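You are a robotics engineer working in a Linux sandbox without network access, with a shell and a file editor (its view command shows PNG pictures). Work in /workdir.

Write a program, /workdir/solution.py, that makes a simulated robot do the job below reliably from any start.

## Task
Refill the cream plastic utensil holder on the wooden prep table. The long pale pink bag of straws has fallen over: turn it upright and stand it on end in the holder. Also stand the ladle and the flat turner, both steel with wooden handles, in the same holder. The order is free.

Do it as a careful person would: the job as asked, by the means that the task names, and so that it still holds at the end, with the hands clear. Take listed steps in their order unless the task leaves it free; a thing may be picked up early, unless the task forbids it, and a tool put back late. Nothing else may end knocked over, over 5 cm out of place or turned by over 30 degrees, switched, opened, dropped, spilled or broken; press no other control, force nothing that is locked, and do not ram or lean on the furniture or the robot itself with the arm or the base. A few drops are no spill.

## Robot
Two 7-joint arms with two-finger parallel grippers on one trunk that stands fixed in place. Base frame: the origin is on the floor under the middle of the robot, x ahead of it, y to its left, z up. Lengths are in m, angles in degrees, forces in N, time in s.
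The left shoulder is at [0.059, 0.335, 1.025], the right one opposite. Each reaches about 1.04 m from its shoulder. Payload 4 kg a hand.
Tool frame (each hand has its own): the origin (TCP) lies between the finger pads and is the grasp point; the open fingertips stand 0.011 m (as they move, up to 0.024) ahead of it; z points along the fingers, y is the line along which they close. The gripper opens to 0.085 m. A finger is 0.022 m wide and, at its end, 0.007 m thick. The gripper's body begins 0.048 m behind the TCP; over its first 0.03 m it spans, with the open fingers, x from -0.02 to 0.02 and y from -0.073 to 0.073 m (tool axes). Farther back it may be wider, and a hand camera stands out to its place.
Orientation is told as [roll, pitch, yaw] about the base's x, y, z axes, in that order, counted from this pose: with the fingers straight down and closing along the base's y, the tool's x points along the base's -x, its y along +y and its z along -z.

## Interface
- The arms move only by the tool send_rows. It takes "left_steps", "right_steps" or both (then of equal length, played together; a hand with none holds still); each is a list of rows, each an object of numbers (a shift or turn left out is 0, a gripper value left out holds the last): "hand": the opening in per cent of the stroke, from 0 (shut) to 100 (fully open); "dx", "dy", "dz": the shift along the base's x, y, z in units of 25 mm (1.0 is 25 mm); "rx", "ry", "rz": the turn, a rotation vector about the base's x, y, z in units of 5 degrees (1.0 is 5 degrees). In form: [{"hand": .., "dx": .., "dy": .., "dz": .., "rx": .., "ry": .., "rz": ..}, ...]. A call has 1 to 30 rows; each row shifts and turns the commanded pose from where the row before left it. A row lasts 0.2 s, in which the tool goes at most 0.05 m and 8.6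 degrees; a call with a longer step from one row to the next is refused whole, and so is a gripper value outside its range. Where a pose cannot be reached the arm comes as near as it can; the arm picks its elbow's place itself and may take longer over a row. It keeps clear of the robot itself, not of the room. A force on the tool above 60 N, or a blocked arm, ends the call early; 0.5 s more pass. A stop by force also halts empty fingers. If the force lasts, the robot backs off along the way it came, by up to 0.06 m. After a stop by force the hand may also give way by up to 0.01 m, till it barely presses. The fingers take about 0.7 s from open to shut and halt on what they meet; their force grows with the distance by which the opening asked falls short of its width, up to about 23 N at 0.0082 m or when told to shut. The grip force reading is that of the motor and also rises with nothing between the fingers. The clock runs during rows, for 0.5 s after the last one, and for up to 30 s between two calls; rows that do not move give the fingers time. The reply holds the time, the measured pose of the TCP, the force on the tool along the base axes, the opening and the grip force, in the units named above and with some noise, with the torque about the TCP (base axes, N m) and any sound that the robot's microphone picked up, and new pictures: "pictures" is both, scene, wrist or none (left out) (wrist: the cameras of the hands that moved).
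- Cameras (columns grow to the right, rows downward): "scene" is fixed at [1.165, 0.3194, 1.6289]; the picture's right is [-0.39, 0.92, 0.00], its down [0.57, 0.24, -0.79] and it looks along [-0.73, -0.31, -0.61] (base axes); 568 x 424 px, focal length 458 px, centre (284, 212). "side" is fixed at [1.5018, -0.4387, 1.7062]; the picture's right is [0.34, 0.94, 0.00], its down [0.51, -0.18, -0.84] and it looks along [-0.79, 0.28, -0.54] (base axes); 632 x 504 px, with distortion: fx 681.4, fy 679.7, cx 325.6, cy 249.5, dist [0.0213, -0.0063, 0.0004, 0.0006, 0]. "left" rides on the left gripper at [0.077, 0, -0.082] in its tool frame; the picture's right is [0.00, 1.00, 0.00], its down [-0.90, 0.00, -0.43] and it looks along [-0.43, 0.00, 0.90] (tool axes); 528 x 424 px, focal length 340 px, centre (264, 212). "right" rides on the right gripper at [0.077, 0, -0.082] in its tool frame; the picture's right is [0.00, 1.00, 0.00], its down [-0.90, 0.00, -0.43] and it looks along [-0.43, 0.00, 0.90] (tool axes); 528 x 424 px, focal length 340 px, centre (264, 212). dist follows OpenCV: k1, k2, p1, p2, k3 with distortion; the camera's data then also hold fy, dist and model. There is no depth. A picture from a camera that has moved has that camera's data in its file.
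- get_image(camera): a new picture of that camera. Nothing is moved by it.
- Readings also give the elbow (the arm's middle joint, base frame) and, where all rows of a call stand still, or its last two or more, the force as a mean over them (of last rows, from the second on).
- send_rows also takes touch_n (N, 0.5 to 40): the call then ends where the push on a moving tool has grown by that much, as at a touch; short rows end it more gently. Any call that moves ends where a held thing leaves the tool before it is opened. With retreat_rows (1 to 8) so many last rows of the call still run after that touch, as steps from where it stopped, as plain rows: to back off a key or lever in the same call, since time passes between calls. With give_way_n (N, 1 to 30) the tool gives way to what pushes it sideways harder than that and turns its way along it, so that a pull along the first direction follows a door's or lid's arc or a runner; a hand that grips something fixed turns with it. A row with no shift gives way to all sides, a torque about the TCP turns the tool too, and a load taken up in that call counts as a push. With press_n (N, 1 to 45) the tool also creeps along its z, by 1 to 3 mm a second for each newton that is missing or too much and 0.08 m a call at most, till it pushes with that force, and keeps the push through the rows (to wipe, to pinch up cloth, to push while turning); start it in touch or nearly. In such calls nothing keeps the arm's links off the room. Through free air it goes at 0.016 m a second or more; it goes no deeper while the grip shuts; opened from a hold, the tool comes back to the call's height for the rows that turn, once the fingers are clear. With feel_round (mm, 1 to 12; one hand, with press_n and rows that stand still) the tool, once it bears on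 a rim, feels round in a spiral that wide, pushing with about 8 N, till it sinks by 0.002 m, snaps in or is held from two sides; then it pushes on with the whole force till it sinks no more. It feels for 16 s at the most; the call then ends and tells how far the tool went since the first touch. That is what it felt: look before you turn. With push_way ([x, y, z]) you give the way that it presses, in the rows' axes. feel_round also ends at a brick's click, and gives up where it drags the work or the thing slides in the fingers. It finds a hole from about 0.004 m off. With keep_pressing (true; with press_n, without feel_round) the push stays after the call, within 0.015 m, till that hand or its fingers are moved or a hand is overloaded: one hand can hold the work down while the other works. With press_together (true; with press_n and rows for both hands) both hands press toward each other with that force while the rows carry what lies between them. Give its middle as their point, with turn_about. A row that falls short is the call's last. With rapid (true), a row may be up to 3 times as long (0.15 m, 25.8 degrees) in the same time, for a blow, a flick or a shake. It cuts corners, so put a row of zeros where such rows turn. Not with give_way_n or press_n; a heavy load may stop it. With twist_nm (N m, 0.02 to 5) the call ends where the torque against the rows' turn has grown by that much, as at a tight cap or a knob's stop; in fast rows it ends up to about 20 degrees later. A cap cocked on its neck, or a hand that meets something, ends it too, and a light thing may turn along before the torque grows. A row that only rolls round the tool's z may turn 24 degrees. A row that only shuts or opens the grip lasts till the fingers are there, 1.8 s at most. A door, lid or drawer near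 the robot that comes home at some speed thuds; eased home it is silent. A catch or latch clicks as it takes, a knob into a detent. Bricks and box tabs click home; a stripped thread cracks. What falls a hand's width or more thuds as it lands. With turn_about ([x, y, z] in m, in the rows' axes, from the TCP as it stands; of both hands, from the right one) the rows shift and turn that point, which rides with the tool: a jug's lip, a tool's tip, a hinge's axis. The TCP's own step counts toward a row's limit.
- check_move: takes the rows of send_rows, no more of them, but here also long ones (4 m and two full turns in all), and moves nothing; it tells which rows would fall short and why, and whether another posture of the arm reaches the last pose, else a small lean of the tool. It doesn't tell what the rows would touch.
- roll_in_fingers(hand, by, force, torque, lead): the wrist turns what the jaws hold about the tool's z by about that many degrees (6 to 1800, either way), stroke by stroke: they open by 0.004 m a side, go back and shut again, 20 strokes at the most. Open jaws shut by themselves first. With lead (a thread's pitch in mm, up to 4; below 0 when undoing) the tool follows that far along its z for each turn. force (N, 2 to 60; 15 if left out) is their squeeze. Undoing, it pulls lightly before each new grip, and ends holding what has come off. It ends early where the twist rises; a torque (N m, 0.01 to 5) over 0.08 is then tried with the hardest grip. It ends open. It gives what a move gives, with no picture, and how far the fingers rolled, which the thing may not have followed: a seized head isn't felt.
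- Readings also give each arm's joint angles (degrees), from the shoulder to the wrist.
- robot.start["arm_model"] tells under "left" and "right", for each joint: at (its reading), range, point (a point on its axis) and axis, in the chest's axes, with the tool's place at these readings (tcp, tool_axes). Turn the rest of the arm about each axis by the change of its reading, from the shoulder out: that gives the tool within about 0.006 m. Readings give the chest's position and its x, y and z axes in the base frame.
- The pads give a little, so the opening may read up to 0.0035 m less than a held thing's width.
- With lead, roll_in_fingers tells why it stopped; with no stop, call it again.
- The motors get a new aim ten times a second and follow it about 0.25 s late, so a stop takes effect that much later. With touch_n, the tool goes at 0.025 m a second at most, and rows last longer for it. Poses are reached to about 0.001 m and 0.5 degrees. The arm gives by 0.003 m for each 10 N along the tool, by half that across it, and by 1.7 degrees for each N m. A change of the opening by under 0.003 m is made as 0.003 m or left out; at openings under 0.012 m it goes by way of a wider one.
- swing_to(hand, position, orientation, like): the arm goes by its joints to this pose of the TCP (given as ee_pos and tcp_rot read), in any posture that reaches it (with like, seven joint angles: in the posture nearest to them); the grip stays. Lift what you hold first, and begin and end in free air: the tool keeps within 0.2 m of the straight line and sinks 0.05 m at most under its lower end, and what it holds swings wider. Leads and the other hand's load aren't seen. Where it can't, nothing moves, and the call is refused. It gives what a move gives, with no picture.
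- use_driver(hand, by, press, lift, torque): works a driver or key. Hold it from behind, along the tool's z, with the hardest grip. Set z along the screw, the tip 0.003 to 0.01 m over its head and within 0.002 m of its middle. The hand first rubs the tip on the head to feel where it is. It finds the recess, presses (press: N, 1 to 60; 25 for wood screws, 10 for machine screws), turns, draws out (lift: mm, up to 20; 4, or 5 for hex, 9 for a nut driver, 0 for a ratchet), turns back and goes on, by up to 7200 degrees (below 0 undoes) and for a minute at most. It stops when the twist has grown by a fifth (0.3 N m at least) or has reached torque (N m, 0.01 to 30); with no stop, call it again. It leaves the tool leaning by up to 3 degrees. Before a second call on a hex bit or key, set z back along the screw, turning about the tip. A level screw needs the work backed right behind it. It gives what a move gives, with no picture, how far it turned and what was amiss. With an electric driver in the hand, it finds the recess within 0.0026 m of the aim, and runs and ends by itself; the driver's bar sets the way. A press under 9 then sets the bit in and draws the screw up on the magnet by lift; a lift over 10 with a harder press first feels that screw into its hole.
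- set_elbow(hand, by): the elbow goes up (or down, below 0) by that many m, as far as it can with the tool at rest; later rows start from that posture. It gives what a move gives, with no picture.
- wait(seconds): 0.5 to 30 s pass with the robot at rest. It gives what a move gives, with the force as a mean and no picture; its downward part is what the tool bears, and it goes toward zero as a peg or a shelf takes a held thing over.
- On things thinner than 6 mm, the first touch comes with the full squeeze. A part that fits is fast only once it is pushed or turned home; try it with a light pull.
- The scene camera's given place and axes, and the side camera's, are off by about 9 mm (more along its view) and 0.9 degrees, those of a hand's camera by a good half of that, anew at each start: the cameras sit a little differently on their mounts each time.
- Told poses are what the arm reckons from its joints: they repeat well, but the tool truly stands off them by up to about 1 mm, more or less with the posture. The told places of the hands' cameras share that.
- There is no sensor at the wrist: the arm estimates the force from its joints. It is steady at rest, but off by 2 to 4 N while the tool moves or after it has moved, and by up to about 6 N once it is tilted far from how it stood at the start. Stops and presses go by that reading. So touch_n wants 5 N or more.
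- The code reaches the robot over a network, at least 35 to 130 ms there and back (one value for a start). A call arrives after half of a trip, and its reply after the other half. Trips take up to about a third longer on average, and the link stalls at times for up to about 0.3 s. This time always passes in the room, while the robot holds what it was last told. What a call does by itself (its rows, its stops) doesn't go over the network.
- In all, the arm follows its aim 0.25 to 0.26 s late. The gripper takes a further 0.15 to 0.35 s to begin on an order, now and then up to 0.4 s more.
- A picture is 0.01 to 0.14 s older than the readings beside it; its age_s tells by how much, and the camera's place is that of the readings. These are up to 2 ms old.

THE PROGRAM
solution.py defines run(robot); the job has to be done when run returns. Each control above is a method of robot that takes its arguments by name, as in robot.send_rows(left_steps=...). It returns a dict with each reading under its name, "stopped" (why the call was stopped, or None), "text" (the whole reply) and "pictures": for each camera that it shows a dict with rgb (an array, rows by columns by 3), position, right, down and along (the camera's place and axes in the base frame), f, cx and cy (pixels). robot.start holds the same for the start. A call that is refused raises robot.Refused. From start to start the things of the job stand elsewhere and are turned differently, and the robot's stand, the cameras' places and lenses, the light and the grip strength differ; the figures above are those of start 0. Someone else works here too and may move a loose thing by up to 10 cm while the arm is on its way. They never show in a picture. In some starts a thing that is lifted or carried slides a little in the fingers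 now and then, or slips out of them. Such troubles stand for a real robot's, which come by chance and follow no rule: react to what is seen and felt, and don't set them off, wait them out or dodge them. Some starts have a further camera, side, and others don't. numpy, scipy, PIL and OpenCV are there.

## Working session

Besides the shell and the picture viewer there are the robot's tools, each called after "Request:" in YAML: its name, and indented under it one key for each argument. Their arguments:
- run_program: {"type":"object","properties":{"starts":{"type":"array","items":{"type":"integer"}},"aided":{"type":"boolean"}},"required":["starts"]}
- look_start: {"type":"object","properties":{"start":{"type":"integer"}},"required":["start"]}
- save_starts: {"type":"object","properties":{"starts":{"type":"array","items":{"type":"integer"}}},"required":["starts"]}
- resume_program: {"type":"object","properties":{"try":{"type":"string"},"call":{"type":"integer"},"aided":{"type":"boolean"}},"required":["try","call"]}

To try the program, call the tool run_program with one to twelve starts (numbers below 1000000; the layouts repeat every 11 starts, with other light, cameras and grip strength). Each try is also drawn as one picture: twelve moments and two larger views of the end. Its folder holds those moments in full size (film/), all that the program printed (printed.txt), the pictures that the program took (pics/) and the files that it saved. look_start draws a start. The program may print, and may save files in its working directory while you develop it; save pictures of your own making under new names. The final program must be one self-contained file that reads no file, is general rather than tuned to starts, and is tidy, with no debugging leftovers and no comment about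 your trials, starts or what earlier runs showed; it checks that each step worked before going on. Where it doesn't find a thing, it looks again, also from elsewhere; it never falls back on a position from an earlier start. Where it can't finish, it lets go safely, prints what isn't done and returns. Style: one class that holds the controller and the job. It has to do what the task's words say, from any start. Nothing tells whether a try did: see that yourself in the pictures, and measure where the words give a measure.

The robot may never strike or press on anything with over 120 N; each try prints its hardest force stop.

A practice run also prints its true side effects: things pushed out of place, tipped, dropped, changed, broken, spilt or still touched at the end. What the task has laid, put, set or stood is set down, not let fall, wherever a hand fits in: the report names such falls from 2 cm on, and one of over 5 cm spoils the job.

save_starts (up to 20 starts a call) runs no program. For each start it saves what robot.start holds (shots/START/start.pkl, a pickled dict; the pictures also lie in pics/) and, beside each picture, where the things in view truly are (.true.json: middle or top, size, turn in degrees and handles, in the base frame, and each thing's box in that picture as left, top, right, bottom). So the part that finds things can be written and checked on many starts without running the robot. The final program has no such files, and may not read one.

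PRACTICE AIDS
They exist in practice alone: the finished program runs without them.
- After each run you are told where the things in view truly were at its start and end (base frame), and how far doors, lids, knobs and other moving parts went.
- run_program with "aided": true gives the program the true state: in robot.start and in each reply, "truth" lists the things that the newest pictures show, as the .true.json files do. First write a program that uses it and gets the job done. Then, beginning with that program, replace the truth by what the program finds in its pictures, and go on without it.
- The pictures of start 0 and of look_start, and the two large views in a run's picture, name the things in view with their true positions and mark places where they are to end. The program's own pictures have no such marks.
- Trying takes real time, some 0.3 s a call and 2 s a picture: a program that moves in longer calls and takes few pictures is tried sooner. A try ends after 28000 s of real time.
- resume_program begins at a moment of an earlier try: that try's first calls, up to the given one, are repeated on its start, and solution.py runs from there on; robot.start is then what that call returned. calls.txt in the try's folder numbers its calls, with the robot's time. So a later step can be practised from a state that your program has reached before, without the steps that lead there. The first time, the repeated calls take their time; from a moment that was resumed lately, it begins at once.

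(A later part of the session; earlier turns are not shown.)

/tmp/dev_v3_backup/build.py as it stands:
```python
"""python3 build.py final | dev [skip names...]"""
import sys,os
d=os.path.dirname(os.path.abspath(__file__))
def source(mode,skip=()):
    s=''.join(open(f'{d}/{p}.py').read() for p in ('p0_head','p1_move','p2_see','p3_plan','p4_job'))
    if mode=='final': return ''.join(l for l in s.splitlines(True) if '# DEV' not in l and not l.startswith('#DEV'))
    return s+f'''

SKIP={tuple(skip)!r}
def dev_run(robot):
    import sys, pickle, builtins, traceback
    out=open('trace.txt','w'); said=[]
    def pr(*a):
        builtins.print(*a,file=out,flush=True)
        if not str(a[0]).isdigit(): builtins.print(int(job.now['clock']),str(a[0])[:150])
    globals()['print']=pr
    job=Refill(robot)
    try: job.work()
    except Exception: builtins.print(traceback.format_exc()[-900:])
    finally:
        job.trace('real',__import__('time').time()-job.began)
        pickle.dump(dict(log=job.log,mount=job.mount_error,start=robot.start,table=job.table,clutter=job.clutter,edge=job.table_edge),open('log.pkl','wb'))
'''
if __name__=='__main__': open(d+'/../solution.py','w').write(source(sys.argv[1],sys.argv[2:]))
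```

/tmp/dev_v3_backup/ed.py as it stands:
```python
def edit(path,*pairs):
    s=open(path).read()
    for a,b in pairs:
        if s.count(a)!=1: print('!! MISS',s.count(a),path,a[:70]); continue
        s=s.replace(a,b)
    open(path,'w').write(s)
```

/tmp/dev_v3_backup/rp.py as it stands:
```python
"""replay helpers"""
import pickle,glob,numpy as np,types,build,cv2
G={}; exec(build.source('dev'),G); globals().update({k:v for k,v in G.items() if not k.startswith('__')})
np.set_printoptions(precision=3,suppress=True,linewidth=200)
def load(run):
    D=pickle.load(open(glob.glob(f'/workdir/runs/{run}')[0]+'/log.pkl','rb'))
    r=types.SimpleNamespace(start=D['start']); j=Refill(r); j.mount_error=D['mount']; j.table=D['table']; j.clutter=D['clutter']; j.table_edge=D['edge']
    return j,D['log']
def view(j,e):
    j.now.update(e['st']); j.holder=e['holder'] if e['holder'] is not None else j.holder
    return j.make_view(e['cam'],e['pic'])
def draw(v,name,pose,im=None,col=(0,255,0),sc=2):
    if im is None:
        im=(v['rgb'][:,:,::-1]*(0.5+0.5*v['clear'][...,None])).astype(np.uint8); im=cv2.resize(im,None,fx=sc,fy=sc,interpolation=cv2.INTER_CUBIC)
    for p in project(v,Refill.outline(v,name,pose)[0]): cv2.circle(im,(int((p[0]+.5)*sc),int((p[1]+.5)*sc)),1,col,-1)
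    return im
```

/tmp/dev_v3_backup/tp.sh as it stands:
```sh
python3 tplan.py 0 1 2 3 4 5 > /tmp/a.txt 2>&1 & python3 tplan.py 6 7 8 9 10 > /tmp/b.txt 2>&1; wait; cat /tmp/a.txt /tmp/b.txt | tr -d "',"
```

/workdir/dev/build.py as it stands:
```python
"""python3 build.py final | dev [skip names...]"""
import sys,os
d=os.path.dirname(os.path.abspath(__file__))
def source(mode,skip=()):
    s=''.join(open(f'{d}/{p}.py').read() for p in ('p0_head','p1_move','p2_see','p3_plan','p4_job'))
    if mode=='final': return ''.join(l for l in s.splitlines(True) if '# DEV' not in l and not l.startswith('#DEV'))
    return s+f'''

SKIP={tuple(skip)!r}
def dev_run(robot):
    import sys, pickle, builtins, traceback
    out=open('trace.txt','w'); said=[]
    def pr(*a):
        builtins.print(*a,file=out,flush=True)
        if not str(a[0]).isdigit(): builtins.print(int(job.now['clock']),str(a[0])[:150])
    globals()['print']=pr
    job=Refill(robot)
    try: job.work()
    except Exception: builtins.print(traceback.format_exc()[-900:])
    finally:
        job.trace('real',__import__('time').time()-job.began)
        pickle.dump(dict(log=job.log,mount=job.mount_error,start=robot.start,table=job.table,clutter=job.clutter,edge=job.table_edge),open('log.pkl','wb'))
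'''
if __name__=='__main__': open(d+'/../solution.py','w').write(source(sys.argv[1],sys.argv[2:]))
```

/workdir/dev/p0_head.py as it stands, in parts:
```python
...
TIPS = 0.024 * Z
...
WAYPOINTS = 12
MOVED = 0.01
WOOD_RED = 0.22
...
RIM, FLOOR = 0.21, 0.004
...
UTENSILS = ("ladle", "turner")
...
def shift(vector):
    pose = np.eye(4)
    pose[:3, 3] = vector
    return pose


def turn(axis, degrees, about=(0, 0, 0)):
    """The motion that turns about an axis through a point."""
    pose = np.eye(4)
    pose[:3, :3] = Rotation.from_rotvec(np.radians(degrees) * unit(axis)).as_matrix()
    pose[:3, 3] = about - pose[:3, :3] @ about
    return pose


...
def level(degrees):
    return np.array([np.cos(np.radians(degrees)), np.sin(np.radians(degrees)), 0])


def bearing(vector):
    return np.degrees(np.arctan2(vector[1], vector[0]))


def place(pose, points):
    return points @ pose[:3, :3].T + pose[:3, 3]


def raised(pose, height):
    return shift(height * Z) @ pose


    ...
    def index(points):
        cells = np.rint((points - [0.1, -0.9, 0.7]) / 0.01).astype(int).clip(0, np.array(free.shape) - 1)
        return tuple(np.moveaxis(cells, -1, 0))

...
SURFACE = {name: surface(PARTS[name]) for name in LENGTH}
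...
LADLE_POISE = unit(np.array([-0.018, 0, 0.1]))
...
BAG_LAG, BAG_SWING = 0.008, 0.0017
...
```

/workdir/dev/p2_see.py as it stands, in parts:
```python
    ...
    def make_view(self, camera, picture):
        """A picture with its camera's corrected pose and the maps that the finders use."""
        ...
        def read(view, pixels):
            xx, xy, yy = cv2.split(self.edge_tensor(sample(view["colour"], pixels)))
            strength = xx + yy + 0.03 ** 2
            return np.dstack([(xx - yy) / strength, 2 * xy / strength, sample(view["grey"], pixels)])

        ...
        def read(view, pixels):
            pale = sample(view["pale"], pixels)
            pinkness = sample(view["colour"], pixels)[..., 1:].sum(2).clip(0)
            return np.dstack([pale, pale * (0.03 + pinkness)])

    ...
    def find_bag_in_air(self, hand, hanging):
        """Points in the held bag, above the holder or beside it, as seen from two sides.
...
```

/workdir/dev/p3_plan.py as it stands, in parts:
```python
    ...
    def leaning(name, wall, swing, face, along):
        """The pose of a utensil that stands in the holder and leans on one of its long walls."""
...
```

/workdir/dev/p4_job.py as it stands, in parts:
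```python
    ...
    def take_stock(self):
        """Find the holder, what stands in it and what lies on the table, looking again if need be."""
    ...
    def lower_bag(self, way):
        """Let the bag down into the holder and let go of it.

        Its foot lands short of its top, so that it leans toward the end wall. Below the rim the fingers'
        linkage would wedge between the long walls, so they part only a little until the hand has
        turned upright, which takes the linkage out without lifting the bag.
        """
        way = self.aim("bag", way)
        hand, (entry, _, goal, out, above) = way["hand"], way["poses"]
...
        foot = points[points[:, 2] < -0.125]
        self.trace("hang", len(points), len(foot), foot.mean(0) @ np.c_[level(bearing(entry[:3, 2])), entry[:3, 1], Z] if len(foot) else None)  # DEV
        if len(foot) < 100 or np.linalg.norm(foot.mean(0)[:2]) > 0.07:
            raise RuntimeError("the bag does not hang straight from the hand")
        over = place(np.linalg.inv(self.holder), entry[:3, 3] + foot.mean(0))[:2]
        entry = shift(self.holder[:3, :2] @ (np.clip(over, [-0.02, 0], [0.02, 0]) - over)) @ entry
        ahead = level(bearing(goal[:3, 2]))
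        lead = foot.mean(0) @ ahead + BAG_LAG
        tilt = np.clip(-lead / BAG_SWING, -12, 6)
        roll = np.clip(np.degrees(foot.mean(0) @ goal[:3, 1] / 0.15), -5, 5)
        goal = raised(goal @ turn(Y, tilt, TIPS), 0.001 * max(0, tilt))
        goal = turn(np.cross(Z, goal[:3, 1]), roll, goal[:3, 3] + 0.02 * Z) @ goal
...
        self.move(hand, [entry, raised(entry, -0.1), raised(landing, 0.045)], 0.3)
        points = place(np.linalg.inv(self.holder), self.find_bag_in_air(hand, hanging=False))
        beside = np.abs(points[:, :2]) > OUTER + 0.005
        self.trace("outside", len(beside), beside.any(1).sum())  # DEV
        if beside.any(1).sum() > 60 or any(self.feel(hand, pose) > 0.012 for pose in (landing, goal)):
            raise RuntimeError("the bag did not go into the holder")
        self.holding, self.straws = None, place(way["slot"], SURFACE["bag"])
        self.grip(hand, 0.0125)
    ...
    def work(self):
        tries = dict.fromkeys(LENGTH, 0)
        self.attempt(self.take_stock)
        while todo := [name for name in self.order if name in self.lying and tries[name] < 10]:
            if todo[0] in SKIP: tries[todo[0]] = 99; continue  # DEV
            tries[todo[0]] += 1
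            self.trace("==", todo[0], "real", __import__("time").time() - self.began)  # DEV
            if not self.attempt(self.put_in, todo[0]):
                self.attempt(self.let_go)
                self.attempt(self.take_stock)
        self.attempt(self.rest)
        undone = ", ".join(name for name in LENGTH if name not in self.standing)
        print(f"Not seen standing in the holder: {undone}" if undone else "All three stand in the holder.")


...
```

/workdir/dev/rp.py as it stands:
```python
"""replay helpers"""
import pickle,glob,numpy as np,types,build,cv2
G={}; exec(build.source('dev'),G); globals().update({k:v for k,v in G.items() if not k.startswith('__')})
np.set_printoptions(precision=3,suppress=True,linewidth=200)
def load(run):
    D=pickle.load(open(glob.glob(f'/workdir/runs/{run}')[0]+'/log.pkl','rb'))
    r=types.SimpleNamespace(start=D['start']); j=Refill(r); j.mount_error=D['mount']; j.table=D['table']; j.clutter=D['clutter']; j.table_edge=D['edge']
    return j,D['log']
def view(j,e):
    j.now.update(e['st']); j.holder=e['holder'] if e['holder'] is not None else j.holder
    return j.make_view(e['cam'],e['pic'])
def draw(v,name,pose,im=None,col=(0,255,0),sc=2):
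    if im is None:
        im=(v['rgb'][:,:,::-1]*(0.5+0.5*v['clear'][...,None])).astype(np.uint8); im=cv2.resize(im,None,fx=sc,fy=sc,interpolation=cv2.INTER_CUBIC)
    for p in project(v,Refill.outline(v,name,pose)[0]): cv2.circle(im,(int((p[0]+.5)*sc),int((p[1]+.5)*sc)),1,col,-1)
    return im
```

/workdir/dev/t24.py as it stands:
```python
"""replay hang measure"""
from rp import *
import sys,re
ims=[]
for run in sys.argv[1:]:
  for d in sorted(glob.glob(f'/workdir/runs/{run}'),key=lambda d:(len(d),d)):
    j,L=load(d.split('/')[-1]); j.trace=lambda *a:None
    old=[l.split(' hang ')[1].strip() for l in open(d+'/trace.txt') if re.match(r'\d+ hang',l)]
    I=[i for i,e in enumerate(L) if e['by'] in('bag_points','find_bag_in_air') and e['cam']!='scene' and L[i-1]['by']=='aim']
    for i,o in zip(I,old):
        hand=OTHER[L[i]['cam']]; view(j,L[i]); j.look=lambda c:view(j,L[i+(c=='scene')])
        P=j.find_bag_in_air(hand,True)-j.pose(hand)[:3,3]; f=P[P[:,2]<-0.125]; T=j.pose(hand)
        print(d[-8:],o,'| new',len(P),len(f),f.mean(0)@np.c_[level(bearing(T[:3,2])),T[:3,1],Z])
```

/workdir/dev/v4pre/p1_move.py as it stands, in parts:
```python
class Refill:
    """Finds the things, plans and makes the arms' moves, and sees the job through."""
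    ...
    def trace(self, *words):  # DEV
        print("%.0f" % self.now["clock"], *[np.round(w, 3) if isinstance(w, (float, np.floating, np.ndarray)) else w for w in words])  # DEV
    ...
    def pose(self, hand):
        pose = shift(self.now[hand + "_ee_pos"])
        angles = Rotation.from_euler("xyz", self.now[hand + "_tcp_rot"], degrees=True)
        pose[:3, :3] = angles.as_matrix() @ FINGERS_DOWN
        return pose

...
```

View /workdir/dev/m.png

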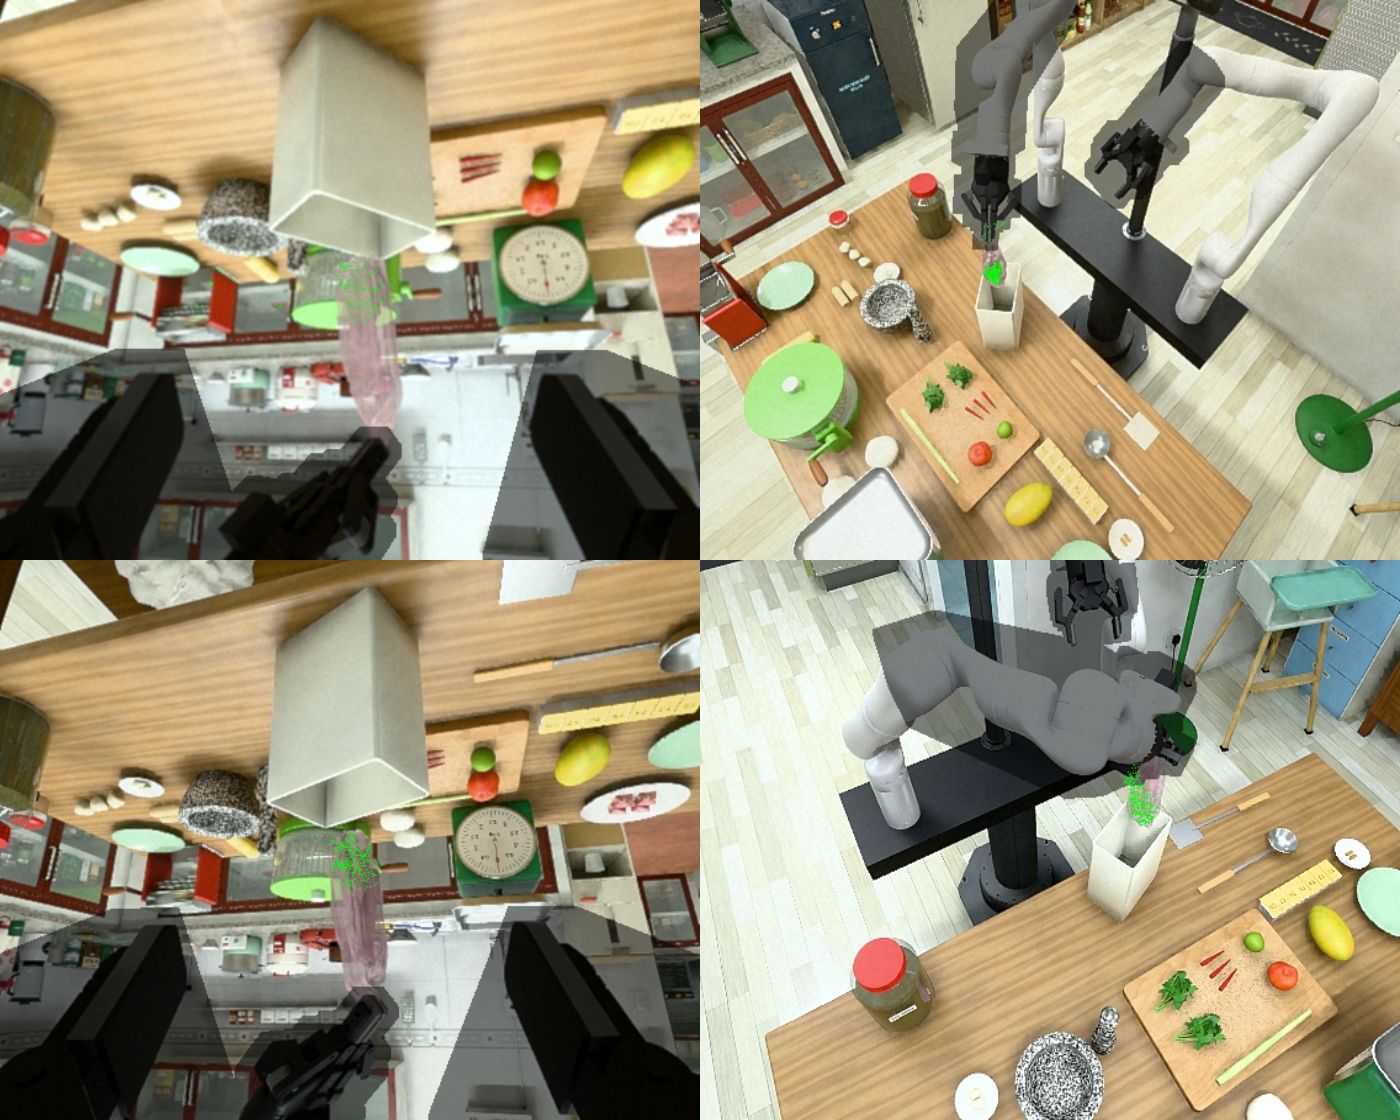

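```bash
cd /workdir/dev; cat > e.py <<'EOF'
from ed import edit
s=open('p4_job.py').read()
a=s.index("        points = self.find_bag_in_air(hand, hanging=True)"); b=s.index("        landing = shift(")
s=s[:a]+'''        ahead, aside = level(bearing(goal[:3, 2])), goal[:3, 1]
        points = self.find_bag_in_air(hand, hanging=True) - self.pose(hand)[:3, 3]
        points = points[points[:, 2] < -0.125]
        foot = np.median(points, axis=0) if len(points) > 100 else None
        self.trace("hang", len(points), foot @ np.c_[ahead, aside, Z] if foot is not None else None)  # DEV
        if foot is None or np.linalg.norm(foot[:2]) > 0.07:
            raise RuntimeError("the bag does not hang straight from the hand")
        over = place(np.linalg.inv(self.holder), entry[:3, 3] + foot)[:2]
        entry = shift(self.holder[:3, :2] @ (np.clip(over, [-0.02, 0], [0.02, 0]) - over)) @ entry
        lead = foot @ ahead + BAG_LAG
        tilt, roll = np.clip(-lead / BAG_SWING, -12, 6), np.clip(np.degrees(foot @ aside / 0.15), -5, 5)
        goal = raised(goal @ turn(Y, tilt, TIPS), 0.001 * max(0, tilt))
        goal = turn(np.cross(Z, aside), roll, goal[:3, 3] + 0.02 * Z) @ goal
'''+s[b:]
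open('p4_job.py','w').write(s)
edit('t24.py',("f.mean(0)@","np.median(f,axis=0)@"))
EOF
python3 e.py; python3 t24.py '026_*' '017_start9*'; sed -n '/def lower_bag/,/def lower_utensil/p' p4_job.py
```

```text
_start20 2812 1117 [-0.002 -0.001 -0.152] | new 4705 1145 [-0.003 -0.002 -0.15 ]
_start21 2460 494 [-0.014 -0.    -0.147] | new 2903 489 [-0.015  0.003 -0.145]
_start22 2175 1069 [-0.006 -0.002 -0.158] | new 4207 1108 [-0.005 -0.002 -0.155]
_start23 4411 1517 [-0.008  0.015 -0.15 ] | new 4490 1422 [-0.006  0.012 -0.15 ]
_start24 0 0 None | new 5844 1660 [ 0.    -0.005 -0.15 ]
_start24 500 281 [-0.029  0.032 -0.154] | new 6726 2039 [-0.02   0.001 -0.15 ]
_start25 3722 1231 [ 0.001 -0.008 -0.152] | new 3938 1206 [ 0.    -0.008 -0.15 ]
_start26 1065 511 [ 0.009 -0.003 -0.156] | new 1144 510 [ 0.01  -0.003 -0.155]
_start27 1896 748 [-0.004  0.001 -0.16 ] | new 3100 823 [-0.006  0.001 -0.16 ]
_start28 2618 989 [-0.011  0.005 -0.15 ] | new 5593 1189 [-0.006  0.001 -0.145]
_start29 2553 992 [ 0.009 -0.004 -0.156] | new 2761 1004 [ 0.009 -0.004 -0.155]
_start30 2095 773 [-0.023 -0.009 -0.148] | new 3504 771 [-0.023 -0.008 -0.145]
start901 1211 363 [-0.016 -0.006 -0.153] | new 1761 367 [-0.016 -0.004 -0.155]
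start904 3089 1130 [-0.018  0.002 -0.149] | new 5690 1339 [-0.015 -0.005 -0.145]
start905 2338 871 [ 0.008 -0.016 -0.155] | new 2639 876 [ 0.008 -0.017 -0.155]
start910 4007 1090 [-0.008  0.002 -0.148] | new 5036 1104 [-0.009  0.002 -0.145]
start911 3080 1165 [-0.003 -0.004 -0.15 ] | new 3403 1162 [-0.004 -0.004 -0.15 ]
start917 2053 1079 [ 0.009  0.011 -0.156] | new 2145 1081 [ 0.01   0.012 -0.155]
start920 2022 839 [-0.009 -0.019 -0.154] | new 2877 832 [-0.009 -0.018 -0.15 ]
    def lower_bag(self, way):
        """Let the bag down into the holder and let go of it.

        Its foot lands short of its top, so that it leans toward the end wall. Below the rim the fingers'
        linkage would wedge between the long walls, so they part only a little until the hand has
        turned upright, which takes the linkage out without lifting the bag.
        """
        way = self.aim("bag", way)
        hand, (entry, _, goal, out, above) = way["hand"], way["poses"]
        ahead, aside = level(bearing(goal[:3, 2])), goal[:3, 1]
        points = self.find_bag_in_air(hand, hanging=True) - self.pose(hand)[:3, 3]
        points = points[points[:, 2] < -0.125]
        foot = np.median(points, axis=0) if len(points) > 100 else None
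        self.trace("hang", len(points), foot @ np.c_[ahead, aside, Z] if foot is not None else None)  # DEV
        if foot is None or np.linalg.norm(foot[:2]) > 0.07:
            raise RuntimeError("the bag does not hang straight from the hand")
        over = place(np.linalg.inv(self.holder), entry[:3, 3] + foot)[:2]
        entry = shift(self.holder[:3, :2] @ (np.clip(over, [-0.02, 0], [0.02, 0]) - over)) @ entry
        lead = foot @ ahead + BAG_LAG
        tilt, roll = np.clip(-lead / BAG_SWING, -12, 6), np.clip(np.degrees(foot @ aside / 0.15), -5, 5)
        goal = raised(goal @ turn(Y, tilt, TIPS), 0.001 * max(0, tilt))
        goal = turn(np.cross(Z, aside), roll, goal[:3, 3] + 0.02 * Z) @ goal
        landing = shift(-np.clip(lead, 0.006, 0.015) * ahead) @ goal
        self.move(hand, [entry, raised(entry, -0.1), raised(landing, 0.045)], 0.3)
        points = place(np.linalg.inv(self.holder), self.find_bag_in_air(hand, hanging=False))
        beside = np.abs(points[:, :2]) > OUTER + 0.005
        self.trace("outside", len(beside), beside.any(1).sum())  # DEV
        if beside.any(1).sum() > 60 or any(self.feel(hand, pose) > 0.012 for pose in (landing, goal)):
            raise RuntimeError("the bag did not go into the holder")
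        self.holding, self.straws = None, place(way["slot"], SURFACE["bag"])
        self.grip(hand, 0.0125)
        self.move(hand, [raised(out, 0.003 - CLEAR)], 0.4)
        self.grip(hand, 0.035)
        self.move(hand, [out], 0.2)
        self.move(hand, [above], opening=STROKE)

    def lower_utensil(self, name, way):
```

```bash
cd /workdir/dev; cat > t26.py <<'EOF'
from rp import *
for face in (-1,1):
  for swing in (0,15,30,-15,-30):
    p=Refill.leaning('ladle',1,swing,face,0.0255); pts=place(p,SURFACE['ladle']); r=pts[(abs(pts[:,2]-RIM)<0.006)]
    print(face,swing,p[:3,3],p[:3,2],'rim x max',r[:,0].max().round(3),'head x',pts[pts[:,2]<.08,0].max().round(3),'poise',np.degrees(p[0,:3]@LADLE_POISE).round(1))
EOF
python3 t26.py
```

```text
-1 0 [0.025 0.015 0.001] [0.069 0.122 0.99 ] rim x max 0.048 head x 0.062 poise 3.8
-1 15 [0.025 0.014 0.002] [0.114 0.118 0.987] rim x max 0.057 head x 0.068 poise 3.6
-1 30 [0.025 0.015 0.004] [0.155 0.106 0.982] rim x max 0.065 head x 0.071 poise 3.5
-1 -15 [0.025 0.014 0.001] [0.066 0.118 0.991] rim x max 0.048 head x 0.055 poise 6.3
-1 -30 [0.025 0.014 0.001] [0.096 0.106 0.99 ] rim x max 0.054 head x 0.05 poise 10.4
1 0 [ 0.025 -0.005  0.009] [0.068 0.225 0.972] rim x max 0.048 head x 0.061 poise 4.0
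1 15 [ 0.025 -0.005  0.008] [0.022 0.217 0.976] rim x max 0.037 head x 0.053 poise 4.0
1 30 [ 0.025 -0.003  0.008] [-0.02   0.195  0.981] rim x max 0.028 head x 0.045 poise 4.0
1 -15 [ 0.025 -0.005  0.009] [0.114 0.217 0.969] rim x max 0.057 head x 0.067 poise 4.0
1 -30 [ 0.025 -0.002  0.009] [0.157 0.195 0.968] rim x max 0.066 head x 0.071 poise 4.0
```

```bash
cd /workdir/dev; sed -i 's/tries\[name\] < 10/tries[name] < TRIES/' p4_job.py; sed -i 's/^MOVED = 0.01/MOVED = 0.01\nTRIES = 14/' p0_head.py; sh tp.sh | grep -E "TROUBLE|clock|ladle [0-9]"; cat > t27.py <<'EOF'
"""replay first take_stock (calibration + finds)"""
from rp import *
import sys
for run in sys.argv[1:]:
  for d in sorted(glob.glob(f'/workdir/runs/{run}'),key=lambda d:(len(d),d)):
    D=pickle.load(open(d+'/log.pkl','rb')); L=D['log']; j=Refill(types.SimpleNamespace(start=D['start'],Refused=KeyError)); out=[]
    j.trace=lambda *a:out.append(a)
    j.tour=lambda o:[(j.now.update(e['st']),j.make_view(e['cam'],e['pic']))[1] for e in L[:10]]
    j.align_scene_camera=lambda:None; j.check_holder=lambda v:None; j.take_stock()
    print(d[-8:],*[f"{a[2]:.1f}" for a in out if a[0]=='advance'],'T',round(j.table,4),*[f"{a[0]} {a[1]:.2f} {a[3][2]:.4f}" for a in out if a[0] in UTENSILS],'H',[round(a[1],2) for a in out if a[0]=='holder'])
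EOF
(python3 t27.py '026_*' > /tmp/a.txt 2>&1 & python3 t27.py '017_*' > /tmp/b.txt 2>&1; wait); cat /tmp/a.txt /tmp/b.txt
```

```text
   ladle 10  (left 0.99 (0.035 0 1) head -8 tilt 83 [-0.026 -0.015 0.001] [-0.07 -0.12 0.99])
   clock 224 cpu 11.4 checks 64 [turner bag ladle]
   ladle 16  (left 0.67 (0.035 10 1) head -9 tilt 72 [-0.034 -0.014 0.001] [-0.07 -0.12 0.99])
   clock 220 cpu 10.4 checks 64 [turner bag ladle]
   ladle 16  (left 0.6 (0.035 10 1) head -29 tilt 72 [-0.034 -0.014 0.001] [-0.1 -0.11 0.99])
   clock 221 cpu 9.6 checks 64 [turner bag ladle]
   ladle 2  (left 1.03 (0.035 10 -1) head -83 tilt 72 [-0.034 -0.014 0.001] [-0.07 -0.12 0.99])
   clock 214 cpu 6.6 checks 51 [turner bag ladle]
   ladle 31  (left 0.73 (0.035 10 1) head -91 tilt 80 [-0.017 -0.015 0.004] [-0.15 -0.11 0.98])
   clock 237 cpu 9.5 checks 64 [turner bag ladle]
   ladle 13  (left 1.09 (0.035 0 1) head -64 tilt 82 [0.034 0.014 0.001] [0.07 0.12 0.99])
   clock 190 cpu 6.6 checks 50 [turner bag ladle]
   ladle 16  (left 0.47 (0.035 10 1) head 9 tilt 72 [0.034 0.014 0.001] [0.07 0.12 0.99])
   clock 186 cpu 7.2 checks 53 [ladle bag turner]
   ladle 20  (left 0.64 (0.035 0 1) head -97 tilt 83 [-0.026 -0.015 0.001] [-0.07 -0.12 0.99])
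   clock 185 cpu 7.6 checks 52 [ladle bag turner]
   ladle 7  (left 0.89 (0.035 0 1) head -102 tilt 89 [-0.017 -0.015 0.004] [-0.15 -0.11 0.98])
   clock 223 cpu 11.7 checks 63 [ladle bag turner]
   ladle 14  (left 0.64 (0.035 10 1) head -102 tilt 73 [-0.026 -0.015 0.001] [-0.07 -0.12 0.99])
   clock 187 cpu 6.6 checks 52 [ladle bag turner]
   ladle 16  (left 0.51 (0.035 10 -1) head 3 tilt 72 [-0.034 -0.014 0.001] [-0.07 -0.12 0.99])
   clock 187 cpu 6.8 checks 53 [ladle bag turner]
_start20 -0.1 1.0 T 0.7791 ladle 0.94 0.7831 turner 0.93 0.7831 H [np.float64(0.85)]
_start21 2.0 -0.8 T 0.7803 turner 0.93 0.7843 ladle 0.92 0.7843 H [np.float64(0.84)]
_start22 -0.3 0.1 T 0.7802 turner 0.94 0.7842 ladle 0.93 0.7842 H [np.float64(0.78)]
_start23 1.0 1.8 T 0.7793 turner 0.95 0.7833 ladle 0.94 0.7833 H [np.float64(0.67)]
_start24 5.1 -0.4 T 0.7789 ladle 0.86 0.7829 turner 0.85 0.7829 H [np.float64(0.86)]
_start25 -0.1 0.7 T 0.7784 turner 0.94 0.7824 ladle 0.93 0.7824 H [np.float64(0.8)]
_start26 -0.7 -0.4 T 0.7798 ladle 0.85 0.7838 turner 0.77 0.7838 H [np.float64(0.94)]
_start27 2.9 1.7 T 0.7789 turner 0.91 0.7829 ladle 0.90 0.7829 H [np.float64(0.78)]
_start28 -0.4 0.6 T 0.7775 ladle 0.94 0.7815 turner 0.91 0.7815 H [np.float64(0.73)]
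_start29 2.5 -0.7 T 0.7797 ladle 0.96 0.7837 turner 0.94 0.7837 H [np.float64(0.8)]
_start30 0.6 0.6 T 0.779 turner 0.94 0.7830 ladle 0.94 0.7830 H [np.float64(0.84)]
_start31 0.8 0.2 T 0.7801 ladle 0.95 0.7841 turner 0.91 0.7841 H [np.float64(0.84)]
7_start0 -0.6 -0.5 T 0.7792 turner 0.93 0.7832 ladle 0.91 0.7832 H [np.float64(0.77)]
7_start1 -0.1 0.6 T 0.7792 turner 0.94 0.7832 ladle 0.93 0.7832 H [np.float64(0.88)]
7_start4 -0.1 0.7 T 0.7799 ladle 0.96 0.7839 turner 0.92 0.7839 H [np.float64(0.94)]
7_start6 0.7 1.4 T 0.7793 ladle 0.97 0.7833 turner 0.91 0.7833 H [np.float64(0.79)]
_start16 1.9 1.0 T 0.7789 ladle 0.90 0.7829 turner 0.89 0.7829 H [np.float64(0.61)]
start901 -0.2 1.3 T 0.7814 ladle 0.93 0.7854 turner 0.93 0.7854 H [np.float64(0.85)]
start904 0.5 -2.3 T 0.7803 turner 0.95 0.7843 ladle 0.92 0.7843 H [np.float64(0.91)]
start905 1.0 1.8 T 0.7789 turner 0.94 0.7829 ladle 0.93 0.7829 H [np.float64(0.82)]
start910 -1.1 -0.2 T 0.7794 turner 0.95 0.7834 ladle 0.94 0.7834 H [np.float64(0.91)]
start911 0.5 0.4 T 0.7804 ladle 0.95 0.7844 turner 0.93 0.7844 H [np.float64(0.83)]
start917 2.4 1.0 T 0.7795 turner 0.90 0.7835 ladle 0.88 0.7835 H [np.float64(0.81)]
start920 0.1 0.9 T 0.7791 turner 0.96 0.7831 ladle 0.95 0.7831 H [np.float64(0.7)]
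```

```bash
cd /workdir/dev; mkdir -p v5; cp p*.py v5/; python3 build.py dev
```

```text
(no output)
```

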